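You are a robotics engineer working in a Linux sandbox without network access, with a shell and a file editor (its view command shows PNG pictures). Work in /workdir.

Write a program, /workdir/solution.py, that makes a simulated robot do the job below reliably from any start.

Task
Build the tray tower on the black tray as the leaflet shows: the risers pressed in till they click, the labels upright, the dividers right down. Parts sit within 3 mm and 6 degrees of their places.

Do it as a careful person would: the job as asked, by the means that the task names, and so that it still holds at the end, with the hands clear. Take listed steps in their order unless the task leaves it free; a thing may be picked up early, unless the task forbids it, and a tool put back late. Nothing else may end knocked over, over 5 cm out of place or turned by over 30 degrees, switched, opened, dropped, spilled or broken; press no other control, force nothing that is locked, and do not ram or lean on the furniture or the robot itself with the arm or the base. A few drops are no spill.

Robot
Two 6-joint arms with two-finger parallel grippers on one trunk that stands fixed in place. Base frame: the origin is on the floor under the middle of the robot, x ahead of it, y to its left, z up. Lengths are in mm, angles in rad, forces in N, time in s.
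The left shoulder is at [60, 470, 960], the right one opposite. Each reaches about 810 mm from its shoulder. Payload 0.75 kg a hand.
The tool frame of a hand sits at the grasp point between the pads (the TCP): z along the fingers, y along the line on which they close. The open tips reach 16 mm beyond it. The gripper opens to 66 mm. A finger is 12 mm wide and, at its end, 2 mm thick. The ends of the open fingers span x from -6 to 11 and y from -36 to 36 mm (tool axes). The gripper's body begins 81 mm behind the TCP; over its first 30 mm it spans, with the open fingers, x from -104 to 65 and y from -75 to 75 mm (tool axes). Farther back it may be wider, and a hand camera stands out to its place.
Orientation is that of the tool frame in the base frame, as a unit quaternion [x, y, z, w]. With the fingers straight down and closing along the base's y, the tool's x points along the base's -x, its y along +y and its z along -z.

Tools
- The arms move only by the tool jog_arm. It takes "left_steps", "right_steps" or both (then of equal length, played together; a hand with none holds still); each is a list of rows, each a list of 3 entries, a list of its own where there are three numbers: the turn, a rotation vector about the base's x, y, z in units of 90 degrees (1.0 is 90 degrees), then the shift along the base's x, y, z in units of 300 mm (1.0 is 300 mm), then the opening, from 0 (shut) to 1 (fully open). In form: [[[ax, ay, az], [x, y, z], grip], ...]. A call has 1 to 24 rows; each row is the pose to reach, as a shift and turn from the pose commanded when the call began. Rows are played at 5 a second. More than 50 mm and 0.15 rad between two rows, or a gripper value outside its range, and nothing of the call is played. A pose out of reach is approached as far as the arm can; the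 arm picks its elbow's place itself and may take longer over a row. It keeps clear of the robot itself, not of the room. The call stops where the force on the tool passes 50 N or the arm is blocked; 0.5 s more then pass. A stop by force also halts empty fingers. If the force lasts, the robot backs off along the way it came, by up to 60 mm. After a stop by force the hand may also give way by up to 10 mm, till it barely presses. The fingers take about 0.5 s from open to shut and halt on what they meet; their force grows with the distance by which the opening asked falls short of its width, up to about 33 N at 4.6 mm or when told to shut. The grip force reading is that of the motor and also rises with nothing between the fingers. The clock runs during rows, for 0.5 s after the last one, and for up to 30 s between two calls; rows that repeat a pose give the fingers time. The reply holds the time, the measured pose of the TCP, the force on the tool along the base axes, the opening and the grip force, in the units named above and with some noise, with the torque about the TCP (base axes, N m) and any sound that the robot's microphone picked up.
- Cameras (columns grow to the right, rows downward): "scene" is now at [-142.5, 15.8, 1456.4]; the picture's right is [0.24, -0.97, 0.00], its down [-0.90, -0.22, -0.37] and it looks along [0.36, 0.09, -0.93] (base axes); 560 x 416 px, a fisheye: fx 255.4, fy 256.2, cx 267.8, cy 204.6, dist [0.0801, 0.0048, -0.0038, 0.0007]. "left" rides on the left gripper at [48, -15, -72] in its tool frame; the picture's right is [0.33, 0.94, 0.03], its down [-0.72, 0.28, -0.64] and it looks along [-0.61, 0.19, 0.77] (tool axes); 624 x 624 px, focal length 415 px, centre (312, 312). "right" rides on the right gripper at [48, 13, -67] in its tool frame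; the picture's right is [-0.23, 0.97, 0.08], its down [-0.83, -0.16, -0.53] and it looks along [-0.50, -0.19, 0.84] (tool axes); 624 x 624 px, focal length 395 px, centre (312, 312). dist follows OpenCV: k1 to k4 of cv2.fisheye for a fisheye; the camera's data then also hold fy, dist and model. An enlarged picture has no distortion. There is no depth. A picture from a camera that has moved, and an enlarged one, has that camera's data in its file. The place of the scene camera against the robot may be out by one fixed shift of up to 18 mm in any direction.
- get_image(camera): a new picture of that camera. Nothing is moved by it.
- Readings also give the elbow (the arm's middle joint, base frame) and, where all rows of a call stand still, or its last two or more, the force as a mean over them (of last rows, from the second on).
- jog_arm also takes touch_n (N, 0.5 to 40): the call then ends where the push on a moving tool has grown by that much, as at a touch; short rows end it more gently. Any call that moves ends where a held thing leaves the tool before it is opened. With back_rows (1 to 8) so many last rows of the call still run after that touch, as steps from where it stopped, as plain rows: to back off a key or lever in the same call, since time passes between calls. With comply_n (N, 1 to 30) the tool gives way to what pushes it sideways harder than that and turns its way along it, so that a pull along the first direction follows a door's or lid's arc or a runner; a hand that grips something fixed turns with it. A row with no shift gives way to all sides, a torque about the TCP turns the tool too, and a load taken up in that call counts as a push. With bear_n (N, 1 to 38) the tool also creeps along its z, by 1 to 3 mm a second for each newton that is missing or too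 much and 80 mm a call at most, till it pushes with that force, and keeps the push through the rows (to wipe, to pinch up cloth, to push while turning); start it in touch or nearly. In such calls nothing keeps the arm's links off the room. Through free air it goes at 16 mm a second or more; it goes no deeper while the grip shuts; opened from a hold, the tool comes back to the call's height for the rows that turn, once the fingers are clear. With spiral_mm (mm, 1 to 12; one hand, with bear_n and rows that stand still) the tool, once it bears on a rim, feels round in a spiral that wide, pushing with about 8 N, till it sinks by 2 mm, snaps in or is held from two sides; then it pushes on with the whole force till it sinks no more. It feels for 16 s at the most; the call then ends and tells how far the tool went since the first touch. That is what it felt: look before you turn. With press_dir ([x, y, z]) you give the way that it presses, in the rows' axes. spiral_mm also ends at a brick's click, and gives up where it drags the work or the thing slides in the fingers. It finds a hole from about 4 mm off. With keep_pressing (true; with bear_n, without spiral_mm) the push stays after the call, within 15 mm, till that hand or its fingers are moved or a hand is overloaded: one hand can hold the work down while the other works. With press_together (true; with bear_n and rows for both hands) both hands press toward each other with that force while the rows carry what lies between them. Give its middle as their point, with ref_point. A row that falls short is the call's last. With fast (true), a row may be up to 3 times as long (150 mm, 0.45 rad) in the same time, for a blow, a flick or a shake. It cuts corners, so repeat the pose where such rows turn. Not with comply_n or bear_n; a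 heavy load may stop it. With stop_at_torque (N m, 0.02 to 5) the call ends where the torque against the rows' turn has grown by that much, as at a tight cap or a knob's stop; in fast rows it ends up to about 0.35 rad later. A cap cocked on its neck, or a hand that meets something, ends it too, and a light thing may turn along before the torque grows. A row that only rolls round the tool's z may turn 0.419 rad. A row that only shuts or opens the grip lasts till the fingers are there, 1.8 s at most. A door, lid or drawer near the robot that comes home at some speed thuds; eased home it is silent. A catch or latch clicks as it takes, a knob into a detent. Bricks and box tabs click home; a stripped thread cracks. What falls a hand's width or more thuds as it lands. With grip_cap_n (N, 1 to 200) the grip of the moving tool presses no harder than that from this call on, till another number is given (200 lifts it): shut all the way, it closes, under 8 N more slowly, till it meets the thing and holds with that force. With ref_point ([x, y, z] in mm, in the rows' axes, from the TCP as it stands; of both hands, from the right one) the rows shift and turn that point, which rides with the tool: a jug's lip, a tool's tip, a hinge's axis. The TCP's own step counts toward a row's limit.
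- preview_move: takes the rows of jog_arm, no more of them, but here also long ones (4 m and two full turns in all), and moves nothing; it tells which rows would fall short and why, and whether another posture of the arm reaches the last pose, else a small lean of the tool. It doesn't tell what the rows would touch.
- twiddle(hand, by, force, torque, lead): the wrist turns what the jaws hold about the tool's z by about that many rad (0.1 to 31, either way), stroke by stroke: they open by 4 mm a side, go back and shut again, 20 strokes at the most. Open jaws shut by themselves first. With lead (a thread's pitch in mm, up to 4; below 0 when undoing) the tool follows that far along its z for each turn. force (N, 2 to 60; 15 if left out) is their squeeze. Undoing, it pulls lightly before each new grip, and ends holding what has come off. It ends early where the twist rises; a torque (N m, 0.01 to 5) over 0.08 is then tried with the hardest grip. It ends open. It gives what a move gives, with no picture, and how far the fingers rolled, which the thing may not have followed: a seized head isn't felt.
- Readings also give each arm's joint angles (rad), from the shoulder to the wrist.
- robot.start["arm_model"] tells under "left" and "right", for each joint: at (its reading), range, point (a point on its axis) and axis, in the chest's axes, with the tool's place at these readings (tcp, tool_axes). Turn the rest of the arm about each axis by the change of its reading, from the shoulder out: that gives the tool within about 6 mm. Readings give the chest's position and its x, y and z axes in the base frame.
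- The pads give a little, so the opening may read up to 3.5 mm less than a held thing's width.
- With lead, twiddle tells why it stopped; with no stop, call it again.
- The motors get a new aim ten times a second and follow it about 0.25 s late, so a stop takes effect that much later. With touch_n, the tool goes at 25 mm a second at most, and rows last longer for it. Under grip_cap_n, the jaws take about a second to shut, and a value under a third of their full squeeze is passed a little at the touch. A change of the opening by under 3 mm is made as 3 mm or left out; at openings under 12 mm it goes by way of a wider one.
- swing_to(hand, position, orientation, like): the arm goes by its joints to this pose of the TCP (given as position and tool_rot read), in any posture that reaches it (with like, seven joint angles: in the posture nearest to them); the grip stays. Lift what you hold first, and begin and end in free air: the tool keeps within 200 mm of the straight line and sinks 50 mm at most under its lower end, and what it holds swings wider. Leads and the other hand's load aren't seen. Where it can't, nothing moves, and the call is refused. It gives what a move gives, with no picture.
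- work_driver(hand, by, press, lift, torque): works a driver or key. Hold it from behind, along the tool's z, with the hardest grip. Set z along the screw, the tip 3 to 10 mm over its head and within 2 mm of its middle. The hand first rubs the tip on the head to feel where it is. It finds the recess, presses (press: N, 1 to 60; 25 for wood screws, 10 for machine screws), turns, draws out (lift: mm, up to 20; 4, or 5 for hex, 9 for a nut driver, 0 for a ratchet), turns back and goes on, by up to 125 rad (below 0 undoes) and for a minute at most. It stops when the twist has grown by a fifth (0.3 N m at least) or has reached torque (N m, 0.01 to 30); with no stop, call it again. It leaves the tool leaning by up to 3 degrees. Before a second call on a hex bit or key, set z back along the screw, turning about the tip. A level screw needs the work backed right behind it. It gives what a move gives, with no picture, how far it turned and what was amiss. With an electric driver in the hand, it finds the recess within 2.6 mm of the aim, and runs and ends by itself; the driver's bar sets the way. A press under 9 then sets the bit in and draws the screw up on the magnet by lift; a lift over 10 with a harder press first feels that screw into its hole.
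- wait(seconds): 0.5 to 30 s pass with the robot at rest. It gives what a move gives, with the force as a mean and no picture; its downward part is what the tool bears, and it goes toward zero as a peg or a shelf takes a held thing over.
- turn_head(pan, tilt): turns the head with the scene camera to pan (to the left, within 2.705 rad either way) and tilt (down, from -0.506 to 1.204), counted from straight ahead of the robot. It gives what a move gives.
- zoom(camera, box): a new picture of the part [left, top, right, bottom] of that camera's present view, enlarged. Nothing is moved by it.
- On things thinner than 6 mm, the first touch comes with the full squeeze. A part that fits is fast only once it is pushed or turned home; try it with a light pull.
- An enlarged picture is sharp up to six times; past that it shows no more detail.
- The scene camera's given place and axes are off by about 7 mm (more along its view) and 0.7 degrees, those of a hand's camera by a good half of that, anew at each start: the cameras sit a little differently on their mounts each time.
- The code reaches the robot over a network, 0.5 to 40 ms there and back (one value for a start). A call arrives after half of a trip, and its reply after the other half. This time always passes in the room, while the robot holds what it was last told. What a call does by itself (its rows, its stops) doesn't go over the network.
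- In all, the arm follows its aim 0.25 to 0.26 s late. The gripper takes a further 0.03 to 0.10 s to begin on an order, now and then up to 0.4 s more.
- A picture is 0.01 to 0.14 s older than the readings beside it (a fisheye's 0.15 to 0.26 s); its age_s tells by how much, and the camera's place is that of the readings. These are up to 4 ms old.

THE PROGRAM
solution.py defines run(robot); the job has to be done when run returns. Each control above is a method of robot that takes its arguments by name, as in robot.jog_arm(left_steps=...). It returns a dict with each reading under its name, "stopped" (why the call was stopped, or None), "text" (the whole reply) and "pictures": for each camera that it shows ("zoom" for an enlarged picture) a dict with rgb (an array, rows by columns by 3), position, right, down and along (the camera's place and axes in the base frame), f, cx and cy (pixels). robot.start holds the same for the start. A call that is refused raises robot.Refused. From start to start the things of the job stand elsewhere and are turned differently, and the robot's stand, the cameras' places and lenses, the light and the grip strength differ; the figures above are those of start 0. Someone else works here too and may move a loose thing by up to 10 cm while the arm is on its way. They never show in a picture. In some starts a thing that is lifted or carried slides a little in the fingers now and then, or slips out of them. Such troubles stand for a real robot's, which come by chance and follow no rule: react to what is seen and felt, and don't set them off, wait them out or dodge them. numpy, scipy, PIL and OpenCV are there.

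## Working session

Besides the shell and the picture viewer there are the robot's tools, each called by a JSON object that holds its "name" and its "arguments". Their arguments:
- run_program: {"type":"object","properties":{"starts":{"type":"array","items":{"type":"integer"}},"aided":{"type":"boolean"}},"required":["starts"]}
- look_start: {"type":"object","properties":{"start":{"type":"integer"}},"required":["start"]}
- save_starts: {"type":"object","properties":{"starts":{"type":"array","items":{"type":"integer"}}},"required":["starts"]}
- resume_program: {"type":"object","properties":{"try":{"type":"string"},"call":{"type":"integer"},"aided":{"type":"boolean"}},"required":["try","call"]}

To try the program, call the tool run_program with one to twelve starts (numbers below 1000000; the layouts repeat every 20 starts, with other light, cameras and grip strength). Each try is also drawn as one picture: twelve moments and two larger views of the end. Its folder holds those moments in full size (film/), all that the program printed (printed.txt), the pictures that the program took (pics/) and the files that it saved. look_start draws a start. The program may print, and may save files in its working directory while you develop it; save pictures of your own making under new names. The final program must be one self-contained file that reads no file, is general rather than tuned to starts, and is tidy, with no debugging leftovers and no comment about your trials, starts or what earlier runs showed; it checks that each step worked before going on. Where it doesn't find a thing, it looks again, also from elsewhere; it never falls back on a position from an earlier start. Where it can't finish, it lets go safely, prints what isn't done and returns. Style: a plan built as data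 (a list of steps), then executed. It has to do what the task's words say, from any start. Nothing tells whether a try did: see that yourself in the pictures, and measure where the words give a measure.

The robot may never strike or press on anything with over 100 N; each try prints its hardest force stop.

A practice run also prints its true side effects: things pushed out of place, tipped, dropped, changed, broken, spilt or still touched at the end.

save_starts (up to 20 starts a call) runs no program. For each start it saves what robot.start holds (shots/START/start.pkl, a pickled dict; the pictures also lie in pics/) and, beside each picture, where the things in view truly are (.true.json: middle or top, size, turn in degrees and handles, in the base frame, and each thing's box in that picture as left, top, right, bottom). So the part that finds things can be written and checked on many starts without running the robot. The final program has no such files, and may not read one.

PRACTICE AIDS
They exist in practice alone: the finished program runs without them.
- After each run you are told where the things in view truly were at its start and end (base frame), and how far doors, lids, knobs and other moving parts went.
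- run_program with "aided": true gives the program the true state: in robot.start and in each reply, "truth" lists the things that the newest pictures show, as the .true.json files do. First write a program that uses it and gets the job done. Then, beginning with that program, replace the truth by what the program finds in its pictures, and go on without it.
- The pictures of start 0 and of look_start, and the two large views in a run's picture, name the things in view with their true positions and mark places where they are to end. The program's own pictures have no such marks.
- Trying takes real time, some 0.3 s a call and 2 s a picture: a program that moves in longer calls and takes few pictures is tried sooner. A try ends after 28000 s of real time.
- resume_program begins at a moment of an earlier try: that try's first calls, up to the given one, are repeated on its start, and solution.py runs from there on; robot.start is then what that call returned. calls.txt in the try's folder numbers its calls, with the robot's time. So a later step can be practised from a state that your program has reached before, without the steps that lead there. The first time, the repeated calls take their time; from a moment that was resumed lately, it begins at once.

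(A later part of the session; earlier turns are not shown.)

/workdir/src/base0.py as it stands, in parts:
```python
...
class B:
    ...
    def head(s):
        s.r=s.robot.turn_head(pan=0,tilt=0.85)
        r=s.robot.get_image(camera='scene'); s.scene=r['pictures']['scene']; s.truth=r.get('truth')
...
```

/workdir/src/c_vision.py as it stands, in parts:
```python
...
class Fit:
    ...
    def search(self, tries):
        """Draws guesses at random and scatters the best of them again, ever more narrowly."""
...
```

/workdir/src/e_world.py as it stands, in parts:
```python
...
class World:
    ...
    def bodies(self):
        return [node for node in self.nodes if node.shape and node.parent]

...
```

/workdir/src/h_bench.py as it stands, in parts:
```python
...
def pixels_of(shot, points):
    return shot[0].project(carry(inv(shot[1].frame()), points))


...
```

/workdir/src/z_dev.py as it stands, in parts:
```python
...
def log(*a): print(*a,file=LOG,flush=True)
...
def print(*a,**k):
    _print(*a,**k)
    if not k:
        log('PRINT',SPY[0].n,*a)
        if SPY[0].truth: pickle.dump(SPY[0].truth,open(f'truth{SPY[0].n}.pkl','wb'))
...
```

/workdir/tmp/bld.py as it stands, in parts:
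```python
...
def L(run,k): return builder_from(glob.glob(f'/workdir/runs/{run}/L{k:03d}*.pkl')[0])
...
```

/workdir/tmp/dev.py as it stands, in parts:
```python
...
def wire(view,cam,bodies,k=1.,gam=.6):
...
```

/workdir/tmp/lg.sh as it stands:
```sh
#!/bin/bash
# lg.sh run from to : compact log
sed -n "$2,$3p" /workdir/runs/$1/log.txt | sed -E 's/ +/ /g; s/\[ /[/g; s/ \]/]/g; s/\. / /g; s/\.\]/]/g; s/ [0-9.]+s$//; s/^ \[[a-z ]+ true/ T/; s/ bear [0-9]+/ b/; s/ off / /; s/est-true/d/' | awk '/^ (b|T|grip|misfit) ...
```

{"name": "run_program", "arguments": {"starts": [48,59,57,51,52,41,43,45], "aided": true}}

```text
start 48: the program ran to its end; ended at 1452 s after 1030 calls; force stops 0; side effects: tw divider1 is still touched; picture: runs/018_start48/film.png
truly, at the start (base frame, mm): memo tray middle [489.0, -61.0, 762.0], turned -85.0 degrees; memo tray middle [411.0, 177.0, 762.0], turned -80.0 degrees; pen tray middle [489.0, -284.0, 759.0], turned -88.0 degrees; label plate middle [354.0, 357.0, 762.0], turned 98.0 degrees; label plate middle [390.0, 363.0, 762.0], turned 98.0 degrees; long divider middle [471.0, -502.0, 762.0], turned 0.0 degrees; short divider middle [471.0, -480.0, 762.0], turned 0.0 degrees; short divider middle [471.0, -458.0, 762.0], turned 0.0 degrees; short divider middle [471.0, -524.0, 762.0], turned 0.0 degrees; tray riser middle [606.0, 425.0, 786.0], turned -129.0 degrees; tray riser middle [641.0, 412.0, 786.0], turned -22.0 degrees; tray riser middle [676.0, 398.0, 786.0], turned -98.0 degrees; tray riser middle [594.0, 391.0, 786.0], turned 69.0 degrees; tray riser middle [629.0, 378.0, 786.0], turned 69.0 degrees; tray riser middle [663.0, 365.0, 786.0], turned 100.0 degrees; tray riser middle [698.0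, 352.0, 786.0], turned 69.0 degrees
truly, at the end (base frame, mm): memo tray middle [488.0, -58.0, 762.0], turned -85.0 degrees; memo tray middle [488.0, -57.0, 842.0], turned -85.0 degrees; pen tray middle [490.0, -58.0, 900.0], turned -85.0 degrees; label plate middle [417.0, -118.0, 829.0], turned -175.0 degrees; label plate middle [557.0, 111.0, 745.0], turned -74.0 degrees; long divider middle [491.0, -48.0, 904.0], turned -173.0 degrees; short divider middle [439.0, -57.0, 966.0], turned -86.0 degrees; short divider middle [407.0, -65.0, 876.0], turned -87.0 degrees; short divider middle [448.0, -70.0, 888.0], turned -44.0 degrees; tray riser middle [429.0, -135.0, 833.0], turned -85.0 degrees; tray riser middle [415.0, -92.0, 835.0], turned 137.0 degrees; tray riser middle [405.0, 23.0, 799.0], turned 8.0 degrees; tray riser middle [556.0, 156.0, 750.0], turned -127.0 degrees; tray riser middle [562.0, 36.0, 880.0], turned 43.0 degrees; tray riser middle [562.0, 37.0, 799.0], turned 77.0 degrees; leaflet middle [748.0, -43.0, 868.0], turned -90.0 degrees
GAVE UP green label
  return _methods._mean(a, axis=axis, dtype=dtype,
  ret = ret.dtype.type(ret / rcount)
  ret = um.true_divide(
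GAVE UP riser
GAVE UP red label
GAVE UP riser
GAVE UP riser
GAVE UP long divider
GAVE UP short divider
GAVE UP short divider
GAVE UP short divider
calls 1030 real 2399

start 59: the program ran to its end; ended at 566 s after 436 calls; force stops 0; side effects: tw middle is still touched; picture: runs/018_start59/film.png
truly, at the start (base frame, mm): memo tray middle [575.0, -43.0, 776.0], turned -79.0 degrees; memo tray middle [530.0, 178.0, 776.0], turned -73.0 degrees; pen tray middle [557.0, -277.0, 772.0], turned -74.0 degrees; label plate middle [324.0, 329.0, 776.0], turned -95.0 degrees; label plate middle [362.0, 325.0, 776.0], turned -95.0 degrees; long divider middle [691.0, -407.0, 776.0], turned 177.0 degrees; short divider middle [689.0, -431.0, 776.0], turned 177.0 degrees; short divider middle [688.0, -454.0, 776.0], turned 177.0 degrees; short divider middle [687.0, -477.0, 776.0], turned 177.0 degrees; tray riser middle [439.0, 375.0, 801.0], turned 170.0 degrees; tray riser middle [478.0, 378.0, 801.0], turned -155.0 degrees; tray riser middle [516.0, 382.0, 801.0], turned 158.0 degrees; tray riser middle [555.0, 385.0, 801.0], turned 50.0 degrees; tray riser middle [416.0, 346.0, 801.0], turned 105.0 degrees; tray riser middle [481.0, 342.0, 801.0], turned -73.0 degrees; tray riser middle [520.0, 345.0, 801.0], turned 88.0 degrees
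truly, at the end (base frame, mm): memo tray middle [545.0, -41.0, 776.0], turned -59.0 degrees; memo tray middle [486.0, -35.0, 903.0], turned -63.0 degrees; pen tray middle [557.0, -277.0, 772.0], turned -74.0 degrees; label plate middle [447.0, -98.0, 774.0], turned 121.0 degrees; label plate middle [360.0, 326.0, 776.0], turned -95.0 degrees; long divider middle [691.0, -407.0, 776.0], turned 177.0 degrees; short divider middle [689.0, -431.0, 776.0], turned 177.0 degrees; short divider middle [688.0, -454.0, 776.0], turned 177.0 degrees; short divider middle [687.0, -477.0, 776.0], turned 177.0 degrees; tray riser middle [440.0, 376.0, 801.0], turned 170.0 degrees; tray riser middle [479.0, 379.0, 801.0], turned -155.0 degrees; tray riser middle [429.0, -2.0, 815.0], turned -1.0 degrees; tray riser middle [573.0, 82.0, 815.0], turned -55.0 degrees; tray riser middle [521.0, 345.0, 801.0], turned 88.0 degrees; label holder middle [341.0, 328.0, 763.0], turned -95.0 degrees; riser holder middle [500.0, 362.0, 769.0], turned -85.0 degrees
GAVE UP blue tray
calls 436 real 755

start 57: the program ran to its end; ended at 1256 s after 1020 calls; force stops 0; side effects: none; picture: runs/018_start57/film.png
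truly, at the start (base frame, mm): memo tray middle [416.0, 32.0, 768.0], turned -93.0 degrees; memo tray middle [396.0, -210.0, 768.0], turned 85.0 degrees; pen tray middle [503.0, 273.0, 764.0], turned 99.0 degrees; label plate middle [477.0, 467.0, 768.0], turned 110.0 degrees; label plate middle [441.0, 454.0, 768.0], turned 110.0 degrees; short divider middle [395.0, -414.0, 768.0], turned -12.0 degrees; tray riser middle [581.0, 450.0, 792.0], turned 12.0 degrees; tray riser middle [619.0, 448.0, 792.0], turned 30.0 degrees; tray riser middle [657.0, 446.0, 792.0], turned 68.0 degrees; tray riser middle [685.0, 465.0, 791.0], turned 142.0 degrees; tray riser middle [579.0, 414.0, 792.0], turned -110.0 degrees; tray riser middle [617.0, 412.0, 792.0], turned 87.0 degrees; tray riser middle [656.0, 410.0, 792.0], turned 157.0 degrees; tray riser middle [694.0, 408.0, 792.0], turned 154.0 degrees; label holder middle [459.0, 461.0, 755.0], turned -70.0 degrees; leaflet middle [718.0, -40.0, 890.0], turned -96.0 degrees
truly, at the end (base frame, mm): memo tray middle [416.0, 33.0, 768.0], turned -92.0 degrees; memo tray middle [416.0, 32.0, 850.0], turned -92.0 degrees; pen tray middle [419.0, 31.0, 929.0], turned 88.0 degrees; label plate middle [411.0, 71.0, 919.0], turned 100.0 degrees; label plate middle [304.0, 37.0, 848.0], turned 88.0 degrees; long divider middle [419.0, 31.0, 931.0], turned 178.0 degrees; short divider middle [472.0, 30.0, 931.0], turned -92.0 degrees; short divider middle [365.0, 33.0, 931.0], turned 88.0 degrees; short divider middle [419.0, 31.0, 933.0], turned -92.0 degrees; tray riser middle [504.0, 120.0, 805.0], turned -22.0 degrees; tray riser middle [334.0, -55.0, 805.0], turned -29.0 degrees; tray riser middle [497.0, -62.0, 888.0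], turned 82.0 degrees; tray riser middle [341.0, 126.0, 805.0], turned -157.0 degrees; tray riser middle [504.0, 120.0, 888.0], turned 54.0 degrees; tray riser middle [334.0, -56.0, 888.0], turned 92.0 degrees; tray riser middle [497.0, -61.0, 805.0], turned 122.0 degrees
GAVE UP green label
GAVE UP riser
GAVE UP short divider
calls 1020 real 2074

start 51: the program ran to its end; ended at 1622 s after 1169 calls; force stops 0; side effects: tw divider1 was dropped, not set down; picture: runs/018_start51/film.png
truly, at the start (base frame, mm): memo tray middle [457.0, -62.0, 766.0], turned -97.0 degrees; memo tray middle [462.0, 178.0, 766.0], turned -88.0 degrees; pen tray middle [409.0, -287.0, 762.0], turned -89.0 degrees; label plate middle [316.0, 348.0, 766.0], turned -109.0 degrees; label plate middle [352.0, 336.0, 766.0], turned -109.0 degrees; long divider middle [566.0, -421.0, 760.0], turned 10.0 degrees; short divider middle [578.0, -460.0, 766.0], turned 4.0 degrees; short divider middle [580.0, -483.0, 766.0], turned 4.0 degrees; short divider middle [581.0, -505.0, 766.0], turned 4.0 degrees; tray riser middle [476.0, 348.0, 790.0], turned 124.0 degrees; tray riser middle [508.0, 370.0, 790.0], turned -148.0 degrees; tray riser middle [539.0, 391.0, 790.0], turned -63.0 degrees; tray riser middle [571.0, 412.0, 790.0], turned -59.0 degrees; tray riser middle [497.0, 319.0, 790.0], turned 124.0 degrees; tray riser middle [528.0, 340.0, 790.0], turned 124.0 degrees; tray riser middle [560.0, 361.0, 790.0], turned 124.0 degrees
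truly, at the end (base frame, mm): memo tray middle [458.0, -58.0, 766.0], turned -97.0 degrees; memo tray middle [458.0, -59.0, 847.0], turned -97.0 degrees; pen tray middle [461.0, -59.0, 925.0], turned -98.0 degrees; label plate middle [348.0, -44.0, 764.0], turned 83.0 degrees; label plate middle [348.0, -44.0, 846.0], turned -97.0 degrees; long divider middle [461.0, -59.0, 927.0], turned 172.0 degrees; short divider middle [580.0, -374.0, 748.0], turned -1.0 degrees; short divider middle [461.0, -59.0, 927.0], turned 82.0 degrees; short divider middle [513.0, -66.0, 927.0], turned 82.0 degrees; tray riser middle [370.0, -138.0, 885.0], turned 32.0 degrees; tray riser middle [530.0, -158.0, 885.0], turned -122.0 degrees; oblong stamp middle [321.0, 677.0, 778.0], turned -77.0 degrees; round stamp middle [330.0, 781.0, 778.0], turned -111.0 degrees; round stamp middle [322.0, 588.0, 778.0], turned -117.0 degrees; round stamp middle [394.0, 716.0, 778.0], turned -122.0 degrees; oblong stamp middle [404.0, 625.0, 778.0], turned -44.0 degrees
GAVE UP riser
GAVE UP short divider
calls 1169 real 2727

start 52: the program ran to its end; ended at 1456 s after 825 calls; force stops 0; side effects: tw riser5 was dropped, not set down; picture: runs/018_start52/film.png
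truly, at the start (base frame, mm): memo tray middle [492.0, -5.0, 761.0], turned -91.0 degrees; memo tray middle [470.0, 246.0, 761.0], turned -78.0 degrees; pen tray middle [471.0, -260.0, 757.0], turned -99.0 degrees; label plate middle [396.0, 437.0, 761.0], turned -100.0 degrees; label plate middle [437.0, 430.0, 761.0], turned 80.0 degrees; long divider middle [517.0, -450.0, 761.0], turned 176.0 degrees; short divider middle [519.0, -425.0, 761.0], turned 176.0 degrees; short divider middle [516.0, -474.0, 761.0], turned -4.0 degrees; short divider middle [514.0, -499.0, 761.0], turned -4.0 degrees; tray riser middle [577.0, 439.0, 788.0], turned 37.0 degrees; tray riser middle [618.0, 440.0, 788.0], turned 61.0 degrees; tray riser middle [659.0, 440.0, 788.0], turned -140.0 degrees; tray riser middle [699.0, 462.0, 787.0], turned 130.0 degrees; tray riser middle [577.0, 400.0, 788.0], turned 107.0 degrees; tray riser middle [618.0, 401.0, 788.0], turned 91.0 degrees; tray riser middle [659.0, 401.0, 788.0], turned 91.0 degrees
truly, at the end (base frame, mm): memo tray middle [492.0, -5.0, 761.0], turned -92.0 degrees; memo tray middle [492.0, -5.0, 850.0], turned -92.0 degrees; pen tray middle [496.0, -5.0, 915.0], turned -92.0 degrees; label plate middle [372.0, -2.0, 759.0], turned 88.0 degrees; long divider middle [517.0, -450.0, 761.0], turned 176.0 degrees; short divider middle [519.0, -425.0, 761.0], turned 176.0 degrees; short divider middle [516.0, -474.0, 761.0], turned -4.0 degrees; short divider middle [514.0, -499.0, 761.0], turned -4.0 degrees; tray riser middle [405.0, -99.0, 891.0], turned -48.0 degrees; tray riser middle [411.0, 95.0, 891.0], turned 95.0 degrees; tray riser middle [406.0, -99.0, 802.0], turned 62.0 degrees; tray riser middle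 [411.0, 95.0, 802.0], turned 77.0 degrees; tray riser middle [583.0, 151.0, 748.0], turned -86.0 degrees; tray riser middle [692.0, 323.0, 748.0], turned 71.0 degrees; oblong stamp middle [392.0, 737.0, 772.0], turned -61.0 degrees; round stamp middle [384.0, 839.0, 772.0], turned -30.0 degrees
GAVE UP red label
GAVE UP riser
  return _methods._mean(a, axis=axis, dtype=dtype,
  ret = ret.dtype.type(ret / rcount)
  ret = um.true_divide(
GAVE UP riser
GAVE UP pen tray
calls 825 real 2376

start 41: the program ran to its end; ended at 1556 s after 972 calls; force stops 0; side effects: tw riser0 was dropped, not set down; picture: runs/018_start41/film.png
truly, at the start (base frame, mm): memo tray middle [411.0, -52.0, 775.0], turned -104.0 degrees; memo tray middle [485.0, 182.0, 775.0], turned -100.0 degrees; pen tray middle [368.0, -285.0, 771.0], turned -103.0 degrees; label plate middle [423.0, 409.0, 775.0], turned 65.0 degrees; label plate middle [384.0, 427.0, 775.0], turned 65.0 degrees; long divider middle [382.0, -511.0, 775.0], turned -15.0 degrees; short divider middle [389.0, -486.0, 775.0], turned -15.0 degrees; short divider middle [402.0, -437.0, 775.0], turned -15.0 degrees; short divider middle [395.0, -461.0, 775.0], turned -15.0 degrees; tray riser middle [541.0, 358.0, 802.0], turned 8.0 degrees; tray riser middle [583.0, 349.0, 802.0], turned 149.0 degrees; tray riser middle [625.0, 340.0, 802.0], turned 2.0 degrees; tray riser middle [666.0, 331.0, 802.0], turned -6.0 degrees; tray riser middle [533.0, 319.0, 802.0], turned -95.0 degrees; tray riser middle [574.0, 310.0, 802.0], turned -7.0 degrees; tray riser middle [616.0, 300.0, 802.0], turned 41.0 degrees
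truly, at the end (base frame, mm): memo tray middle [410.0, -50.0, 775.0], turned -104.0 degrees; memo tray middle [410.0, -50.0, 866.0], turned -104.0 degrees; pen tray middle [414.0, -52.0, 934.0], turned -104.0 degrees; label plate middle [289.0, -20.0, 773.0], turned 76.0 degrees; label plate middle [289.0, -21.0, 864.0], turned -104.0 degrees; long divider middle [382.0, -511.0, 775.0], turned -15.0 degrees; short divider middle [389.0, -486.0, 775.0], turned -15.0 degrees; short divider middle [402.0, -437.0, 775.0], turned -15.0 degrees; short divider middle [395.0, -461.0, 775.0], turned -15.0 degrees; tray riser middle [541.0, 262.0, 760.0], turned 85.0 degrees; tray riser middle [350.0, 68.0, 909.0], turned 60.0 degrees; tray riser middle [650.0, 202.0, 760.0], turned 33.0 degrees; tray riser middle [477.0, -170.0, 817.0], turned 129.0 degrees; tray riser middle [350.0, 69.0, 817.0], turned -48.0 degrees; tray riser middle [301.0, -127.0, 909.0], turned 30.0 degrees; oblong stamp middle [434.0, 730.0, 784.0], turned -108.0 degrees
GAVE UP riser
GAVE UP riser
GAVE UP pen tray
calls 972 real 2679

start 43: the program ran to its end; ended at 1588 s after 1045 calls; force stops 0; side effects: tw riser3 was dropped, not set down; picture: runs/018_start43/film.png
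truly, at the start (base frame, mm): memo tray middle [432.0, -38.0, 768.0], turned -102.0 degrees; memo tray middle [342.0, -261.0, 768.0], turned 79.0 degrees; pen tray middle [444.0, 194.0, 764.0], turned 94.0 degrees; label plate middle [410.0, 365.0, 768.0], turned 62.0 degrees; label plate middle [443.0, 347.0, 768.0], turned 62.0 degrees; long divider middle [345.0, -413.0, 768.0], turned -12.0 degrees; short divider middle [340.0, -435.0, 768.0], turned -12.0 degrees; short divider middle [335.0, -457.0, 768.0], turned -12.0 degrees; short divider middle [331.0, -478.0, 768.0], turned -12.0 degrees; tray riser middle [524.0, 429.0, 791.0], turned 27.0 degrees; tray riser middle [554.0, 407.0, 791.0], turned -70.0 degrees; tray riser middle [584.0, 386.0, 791.0], turned 97.0 degrees; tray riser middle [614.0, 365.0, 791.0], turned -32.0 degrees; tray riser middle [504.0, 400.0, 791.0], turned 39.0 degrees; tray riser middle [534.0, 379.0, 791.0], turned 147.0 degrees; tray riser middle [564.0, 357.0, 791.0], turned 55.0 degrees
truly, at the end (base frame, mm): memo tray middle [432.0, -37.0, 768.0], turned -101.0 degrees; memo tray middle [431.0, -37.0, 847.0], turned -101.0 degrees; pen tray middle [434.0, -39.0, 906.0], turned -102.0 degrees; label plate middle [431.0, 75.0, 750.0], turned -144.0 degrees; label plate middle [325.0, -16.0, 845.0], turned 79.0 degrees; long divider middle [345.0, -413.0, 768.0], turned -12.0 degrees; short divider middle [340.0, -435.0, 768.0], turned -12.0 degrees; short divider middle [335.0, -457.0, 768.0], turned -12.0 degrees; short divider middle [331.0, -478.0, 768.0], turned -12.0 degrees; tray riser middle [340.0, -108.0, 884.0], turned -77.0 degrees; tray riser middle [375.0, 63.0, 884.0], turned -3.0 degrees; tray riser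 middle [375.0, 64.0, 804.0], turned 109.0 degrees; tray riser middle [494.0, -139.0, 804.0], turned -51.0 degrees; round stamp middle [410.0, 644.0, 780.0], turned -42.0 degrees; oblong stamp middle [383.0, 570.0, 780.0], turned -122.0 degrees; oblong stamp middle [460.0, 762.0, 780.0], turned -56.0 degrees
GAVE UP green label
  return _methods._mean(a, axis=axis, dtype=dtype,
  ret = ret.dtype.type(ret / rcount)
  ret = um.true_divide(
GAVE UP riser
GAVE UP riser
GAVE UP riser
GAVE UP pen tray
calls 1045 real 2711

start 45: the program ran to its end; ended at 1170 s after 966 calls; force stops 0; side effects: tw divider0 was dropped, not set down; picture: runs/018_start45/film.png
truly, at the start (base frame, mm): memo tray middle [458.0, 83.0, 772.0], turned -86.0 degrees; memo tray middle [482.0, -194.0, 772.0], turned -73.0 degrees; pen tray middle [427.0, 310.0, 769.0], turned -86.0 degrees; label plate middle [320.0, 500.0, 772.0], turned 117.0 degrees; label plate middle [286.0, 484.0, 772.0], turned 117.0 degrees; long divider middle [617.0, -283.0, 767.0], turned 11.0 degrees; short divider middle [614.0, -319.0, 772.0], turned 11.0 degrees; tray riser middle [407.0, 476.0, 796.0], turned 124.0 degrees; tray riser middle [441.0, 491.0, 796.0], turned 113.0 degrees; tray riser middle [475.0, 506.0, 796.0], turned 39.0 degrees; tray riser middle [509.0, 520.0, 796.0], turned 114.0 degrees; tray riser middle [421.0, 444.0, 796.0], turned 114.0 degrees; tray riser middle [455.0, 458.0, 796.0], turned 162.0 degrees; tray riser middle [489.0, 473.0, 796.0], turned 114.0 degrees; tray riser middle [523.0, 488.0, 796.0], turned 114.0 degrees; label holder middle [303.0, 492.0, 760.0], turned -63.0 degrees
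truly, at the end (base frame, mm): memo tray middle [458.0, 80.0, 772.0], turned -86.0 degrees; memo tray middle [458.0, 79.0, 852.0], turned -86.0 degrees; pen tray middle [460.0, 78.0, 928.0], turned -86.0 degrees; label plate middle [350.0, 71.0, 771.0], turned -86.0 degrees; label plate middle [350.0, 71.0, 850.0], turned 94.0 degrees; long divider middle [542.0, -37.0, 755.0], turned 38.0 degrees; short divider middle [512.0, 82.0, 930.0], turned 94.0 degrees; short divider middle [408.0, 74.0, 930.0], turned 94.0 degrees; short divider middle [647.0, -301.0, 769.0], turned 12.0 degrees; tray riser middle [376.0, 160.0, 889.0], turned 76.0 degrees; tray riser middle [551.0, 330.0, 789.0], turned 18.0 degrees; tray riser middle [389.0, -13.0, 809.0], turned 45.0 degrees; tray riser middle [389.0, -14.0, 889.0], turned 19.0 degrees; tray riser middle [376.0, 161.0, 809.0], turned 79.0 degrees; tray riser middle [546.0, -2.0, 809.0], turned -32.0 degrees; round stamp middle [177.0, 685.0, 785.0], turned -74.0 degrees
GAVE UP riser
GAVE UP long divider
GAVE UP short divider
calls 966 real 1875
```

```bash
cd /workdir && cat > tmp/dr.py <<'EOF'
"""per-drop summary"""
import sys,re,glob
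AB={'slipped':'slip','not where':'lost','no grasp':'nograsp','to be seen':'unseen','missed':'missed','free way':'noway','stopped':'STOP','does not go':'noentry','GAVE':'GAVEUP','refused':'REFUSED','no hand':'nopress'}
def num(s): return ','.join(str(round(float(x))) for x in s.split())
for d in sorted(glob.glob(f'/workdir/runs/{sys.argv[1]}*')):
    out=[]
    for i,l in enumerate(open(d+'/log.txt'),1):
        if l.startswith('=') or not out: out.append([f"{i}:"+(re.search(r'do (\w+)',l)[1][:3] if out else 'prep')])
        o=out[-1]
        if l.startswith('DROP'): o.append('DROP '+num(re.search(r'\[(.*)\]',l)[1]))
        elif l.startswith('PRINT'): o+=[v for k,v in AB.items() if k in l]
        elif ' fallen ' in l:
            if 'True' in l:
                m=re.search(r'est-true \[(.*?)\]',l); o.append(l.split()[1]+'@'+num(re.search(r'True \[(.*?)\]',l)[1])+(' d'+num(m[1]) if m else ''))
            elif o[-1].endswith('.'): o[-1]+='.'
            else: o.append(l.split()[1]+'.')
        elif len(o)>1 and l.startswith('>'): o+={'pick':'P','hand_over':'H','put':'U'}.get(l.split()[4],'')
    print(d.split('start')[1])
    for o in out:
        if len(o)>1: print('  ',' '.join(o))
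EOF
python tmp/dr.py 018
```

```text
41
   36:red DROP 421,171,847 slip L015@455,140,760 d-6,2,1 P H U
   294:blu DROP 480,185,888 slip P U
   354:gre DROP 425,176,892 slip P U
   411:ris DROP 516,262,945 slip L082@610,109,775 d69,-153,15 P lost P lost P lost GAVEUP
   483:ris DROP 609,259,917 slip L091@641,210,773 d-9,8,13 nograsp nograsp nograsp GAVEUP
   585:ris DROP 513,218,890 slip L104@609,27,759 d74,-146,0 nograsp nograsp L109@529,176,761 d-6,3,1 P U
   691:pen lost L126@408,-49,936 d-6,2,2 P U lost L136@408,-51,936 d-6,2,2 P U lost L146. L147@408,-50,937 d-6,2,2 P U lost GAVEUP
43
   36:gre DROP 410,110,815 slip L015@426,77,751 d-4,-2,1 nograsp nograsp nograsp GAVEUP
   163:ris DROP 601,201,852 slip L028... L031@629,54,759 d27,-150,-25 nograsp nograsp nograsp GAVEUP
   327:blu DROP 340,-258,859 slip P U lost U
   422:red DROP 442,172,864 slip L065@441,153,756 d-3,0,2 P H U
   497:ris DROP 582,168,895 slip L081@792,230,751 d4,-3,-4 nograsp nograsp nograsp GAVEUP
   560:ris lost U lost P lost L094@604,82,761 d-9,-1,6 P U lost GAVEUP
   753:pen lost L132. L133@433,-38,903 d-2,0,-3 P U lost L143@430,-39,908 d-5,-1,2 P U lost L153@430,-38,907 d-5,0,1 P U lost GAVEUP
45
   36:gre DROP 414,240,823 slip P U
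   323:red DROP 402,290,889 slip P U
   422:ris DROP 550,326,896 slip L082@615,228,744 d82,55,-65 nograsp nograsp nograsp GAVEUP
   586:lon DROP 563,-72,944 slip L109@539,-43,757 d-3,-6,2 nograsp nograsp nograsp GAVEUP
   633:sho DROP 626,-308,843 slip P H U
   700:sho missed P lost P lost P missed GAVEUP
   745:sho missed P lost P missed L139.. L141@650,-309,765 d2,-8,-4 P U
48
   36:gre DROP 424,117,819 slip L015@438,135,757 d4,4,8 nograsp nograsp nograsp GAVEUP
   210:ris DROP 636,360,902 slip L042@826,262,777 d117,-124,-9 nograsp L045. L046@669,15,744 d113,-141,-6 nograsp nograsp GAVEUP
   364:red DROP 431,200,886 slip P lost P lost P lost GAVEUP
   512:ris lost L099. L100@367,-580,788 d-189,-736,38 P U lost L110@637,-159,783 d60,-21,-16 P lost P lost GAVEUP
   660:ris lost P lost P lost P lost GAVEUP
   764:lon lost U lost U lost U lost GAVEUP
   821:sho nograsp L139@457,-387,777 d-99,-543,27 P slip P U lost U lost GAVEUP
   874:sho slip P U lost U lost U lost GAVEUP
   918:sho slip P U lost U lost U lost GAVEUP
51
   1:prep L011. L012@367,-711,776 d-130,-1030,-14
   76:ris lost P H U
   151:ris lost L035.. L037@543,-596,770 d15,-438,-33 L039@636,-236,757 d108,-78,-46 P U DROP 583,371,874 slip L045@630,338,752 d13,58,-1 P missed P H U
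   521:gre DROP 400,87,890 slip L103@326,117,749 d1,2,1 P H U
   600:ris DROP 554,151,936 slip L119@479,261,750 d1,4,-3 P U
   755:ris nograsp nograsp nograsp nograsp GAVEUP
   943:sho DROP 587,-386,909 slip P missed P missed P lost GAVEUP
52
   268:red DROP 474,248,882 slip L060.... L064@457,-486,771 d85,-484,12 nograsp P lost P lost GAVEUP
   351:ris DROP 595,157,926 slip L072@581,155,748 d-2,4,0 nograsp nograsp nograsp GAVEUP
   414:ris DROP 656,348,851 slip L078@882,360,746 d224,19,-33 nograsp L081.... L085@893,624,749 d234,184,-39 nograsp L088.... nograsp GAVEUP
   551:ris DROP 649,399,848 slip L104@656,358,748 d-4,6,0 P U
   622:pen lost P U DROP 395,-205,961 slip P U lost L125. L126@495,-1,917 d-1,5,2 P U lost GAVEUP
57
   1:prep L011@889,329,756 d195,-78,-36 L013@311,-587,811 d-268,-1001,20 L015@515,-579,765 d-64,-993,-26 L017@557,-210,788 d-22,-624,-4
   57:gre DROP 478,309,845 slip P lost P lost P lost GAVEUP
   489:ris lost P lost P missed nograsp GAVEUP
   630:sho DROP 399,-371,851 slip P H U
   695:sho GAVEUP
   826:sho DROP 415,-219,989 slip P U
59
   258:blu missed H STOP H missed H STOP GAVEUP
```

```bash
cd /workdir && cat > tmp/t32.py <<'EOF'
from bld import *
ims=[]
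for a in sys.argv[1:]:
    r,k=a.split(':'); B=L(f'018_start{r}' if '_' not in r else r,int(k)); v,c=B.shots[0]
    im=wire(v,c,[],.75,.7); cv2.putText(im,a,(4,20),0,.7,(255,0,255),2)
    for u in B.truth or []:
        if u['name'].split()[-1] in B.seen[0].name+'plate' and u['tilt']>20: cv2.circle(im,tuple(np.int32(pixels_of((v,c),u['centre'])*.75)),4,(0,255,0),1)
    ims.append(im)
while len(ims)%4: ims.append(0*ims[0])
cv2.imwrite('/tmp/v.png',np.vstack([np.hstack(ims[i:i+4]) for i in range(0,len(ims),4)]))
EOF
cd tmp; python t32.py 41:82 41:91 41:104 43:28 43:81 45:82 48:42 51:11 52:72 52:78 57:11 51:45
```

```text
(no output)
```

View /tmp/v.png

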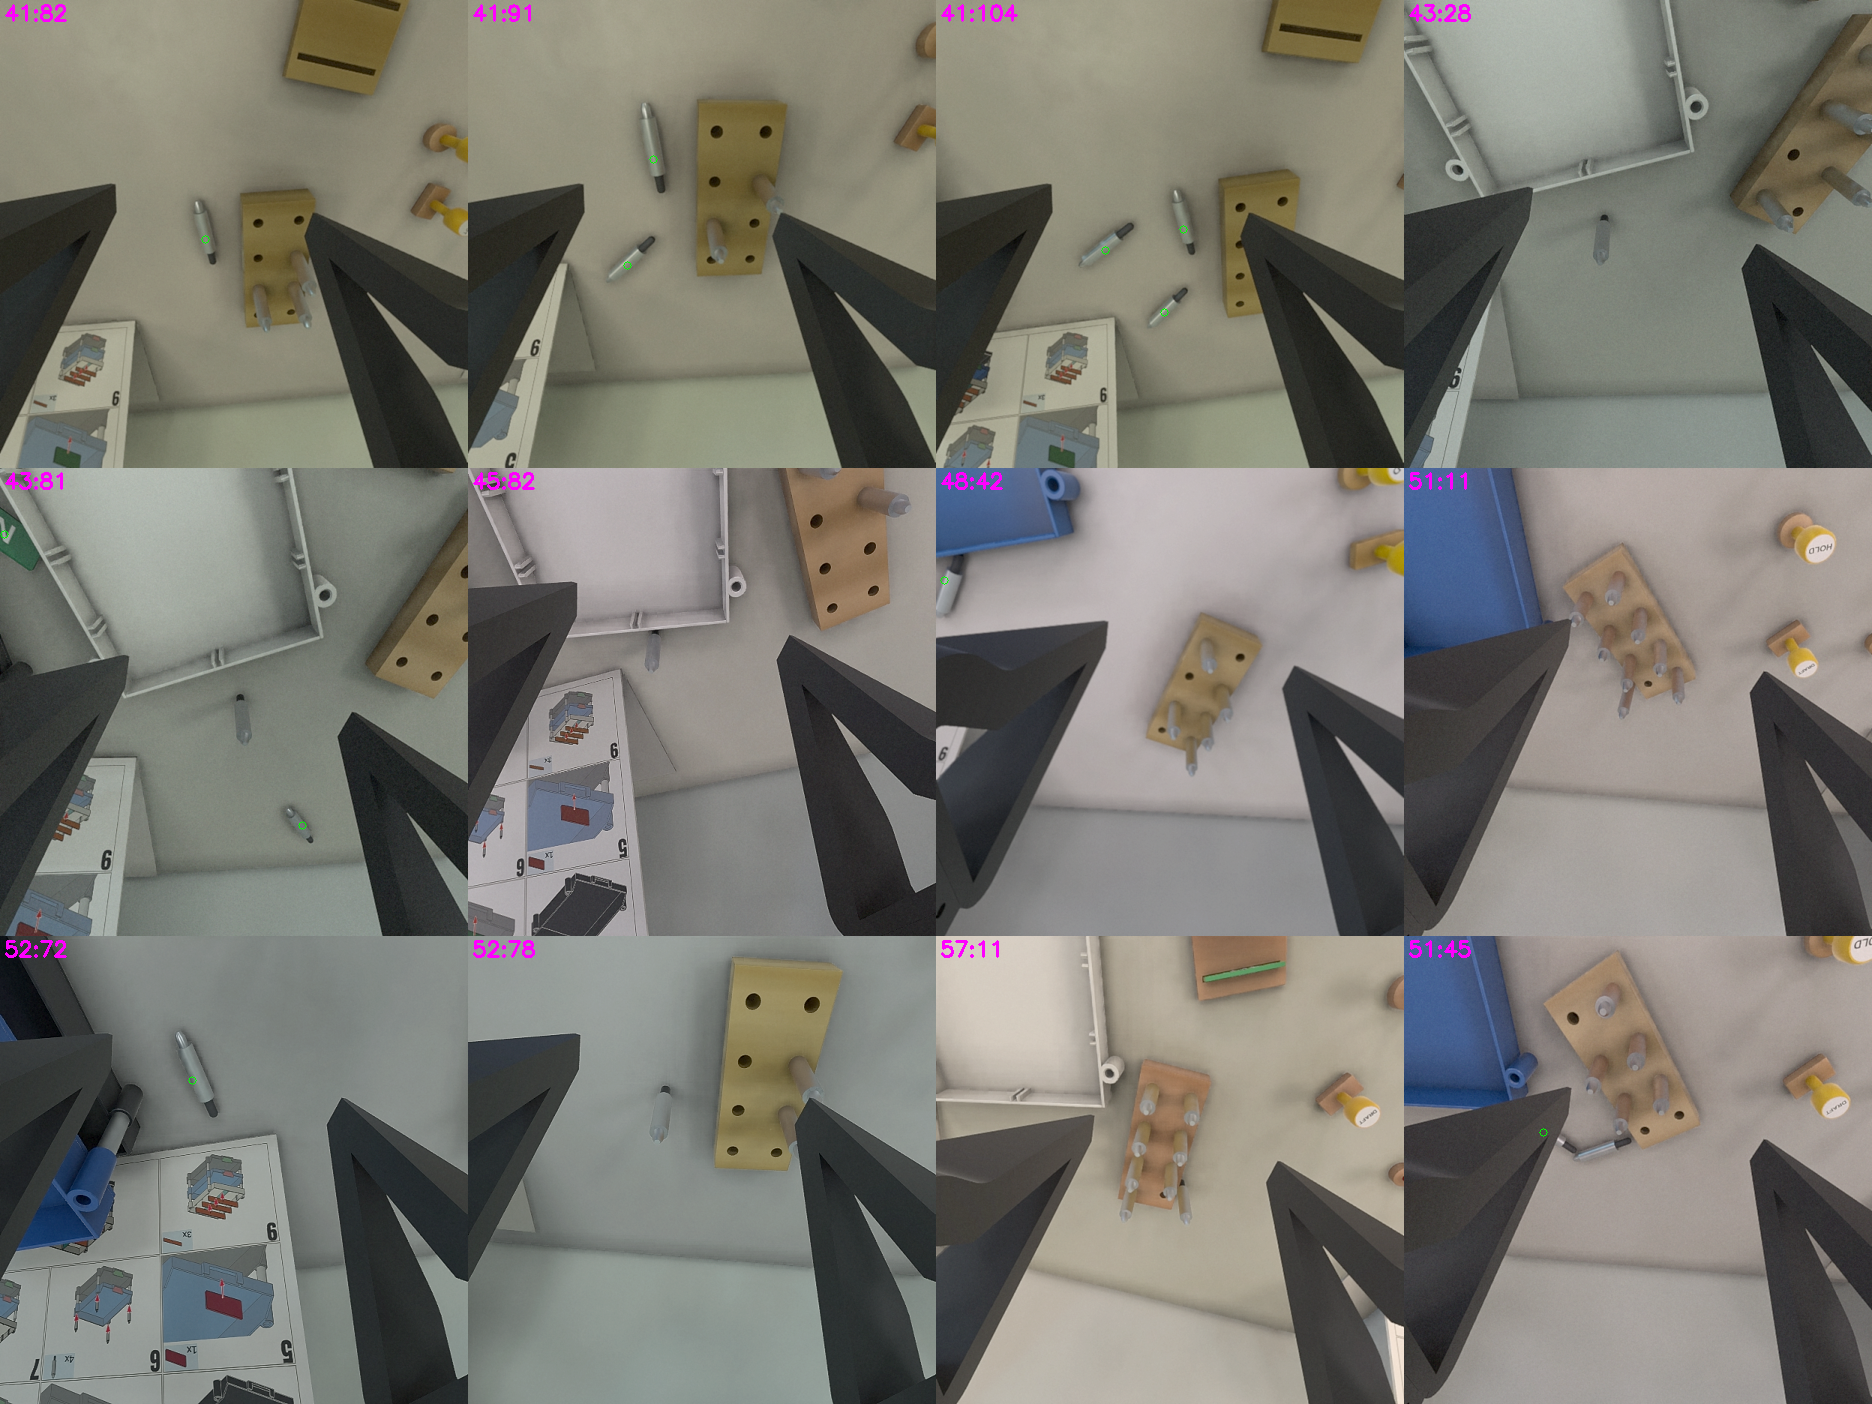

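```bash
cd /workdir
tmp/lg.sh 018_start59 258 320 | grep -v " find " | cut -c1-330; echo; echo ---; tmp/lg.sh 018_start51 76 84 | cut -c1-250;  tmp/lg.sh 018_start51 151 156 | cut -c1-250
```

```text
= 333 436.3 r586 do blue tray[0 0 86.4]
> 333 436.3 r587 pick blue tray l0@[2 87 13]
 L059 336 |x|=0.9 blu:3018/0.96 T [530 178 776] yaw -73.0 tilt 0 d [-0 -7 2.2] lean 0.0];
 L060 339 |x|=0.6 blu:3010/0.93 T [530 178 776] yaw -73.0 tilt 0 d [-0.1 -7 2.2] lean 0.0]; grip 0 w 2.4 30.8;
 L061 344 |x|=1.5 blu:2818/0.94 T [530 178 812] yaw -73.0 tilt 2 d [0.5 -6.6 1.8] lean 1.8];
> 344 448.7 r602 hand_over blue tray l-0@[1 86 13] r30@[2 -87 13]
 L062 349 |x|=4.3 blu:2246/0.90 T [478 -55 909] yaw -59.0 tilt 10 d [-1.8 -5.5 2.5] lean 9.8];
 L063 352 |x|=0.7 blu:1925/0.83 WIDE T [492 -45 898] yaw -55.0 tilt 5 d [0.3 -5.6 0.9] lean 4.8]; grip 0 w 0.0 21.6;
PRINT 357 the fingers have missed the blue tray
> 357 469.3 r624 recover blue tray grip 15.7 w 14.3 0.0;
> 370 480.3 r643 hunt
> 370 480.3 r643 hand_over blue tray l-1@[-15 85 18] r30@[2 -87 13]
 L064 376 |x|=4.5 blu:2258/0.92 WIDE T [469 -57 914] yaw -68.0 tilt 15 d [-1.6 -5 2.5] lean 14.6];
 L065 379 |x|=4.1 blu:2112/0.96 WIDE T [468 -54 910] yaw -69.0 tilt 13 d [-1.7 -5.5 2.5] lean 13.2];
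 ! 383 500.3 jog_arm stopped in row 3 (right hand): the arm was blocked; the commanded pose is now the measured one ['stopped in row 3 (right hand): the arm was blocked; the commanded pose is now the measured one']
PRINT 383 the right arm was stopped: stopped in row 3 (right hand): the arm was blocked; the commanded pose is now the measured one
> 383 500.3 r663 recover blue tray
> 395 508.8 r680 hunt
> 395 508.8 r680 hand_over blue tray l-1@[-5 80 15] r30@[2 -87 13]
 L066 400 |x|=3.7 blu:2178/0.91 WIDE T [486 -37 888] yaw -60.0 tilt 8 d [-1.5 -5.5 2.6] lean 7.9];
 L067 403 |x|=2.0 blu:1913/0.93 WIDE T [494 -30 879] yaw -58.0 tilt 4 d [-2.1 -5.5 2.7] lean 3.5]; grip 0 w 0.0 24.4;
PRINT 408 the fingers have missed the blue tray
> 408 528.1 r707 recover blue tray grip 15.7 w 13.6 0.0;

---

= 96 197.8 r315 do riser[85.1 -94.55 22]
> 96 197.8 r332 pick riser r35f@[0 0 57]
 L021 101 |x|=1.7 ris:549/0.29 FAILED T [497 319 790] yaw 124.0 tilt 0 d [-129.4 -1032.5 -16.8] lean 89.2];
PRINT 101 the riser is not where it was thought to be
> 101 223.5 r347 recover riser
 find blue tray True [463 182 766] lean 0
 find pen tray True [413 -283 762] lean 0
 find long divider True [563 -413 766] lean 0

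= 177 310.0 r477 do riser[85.1 94.55 22]
> 177 310.0 r478 pick riser l35@[0 0 57]
 L034 183 |x|=2.3 ris:272/0.42 WIDE FAILED T [559 361 790] yaw 124.0 tilt 0 d [35.6 3.4 -0.6] lean 5.5];
PRINT 183 the riser is not where it was thought to be
> 183 323.7 r487 recover riser
```

```bash
cd /workdir && cat > tmp/t33.py <<'EOF'
from bld import *
ims=[]
for k in map(int,sys.argv[2:]):
    B=L(sys.argv[1],k)
    for v,c in B.shots[::-1]: im=wire(v,c,[b for b in B.world.bodies() if b.shape.material=='robot'] if c is B.bench.head.camera else [],468/v.size[0],.6); cv2.putText(im,str(k),(4,20),0,.7,(255,0,255),2); ims.append(im)
while len(ims)%4: ims.append(0*ims[0])
cv2.imwrite('/tmp/v.png',np.vstack([np.hstack(ims[i:i+4]) for i in range(0,len(ims),4)]))
EOF
cd tmp; python t33.py 018_start59 62 63
```

```text
(no output)
```

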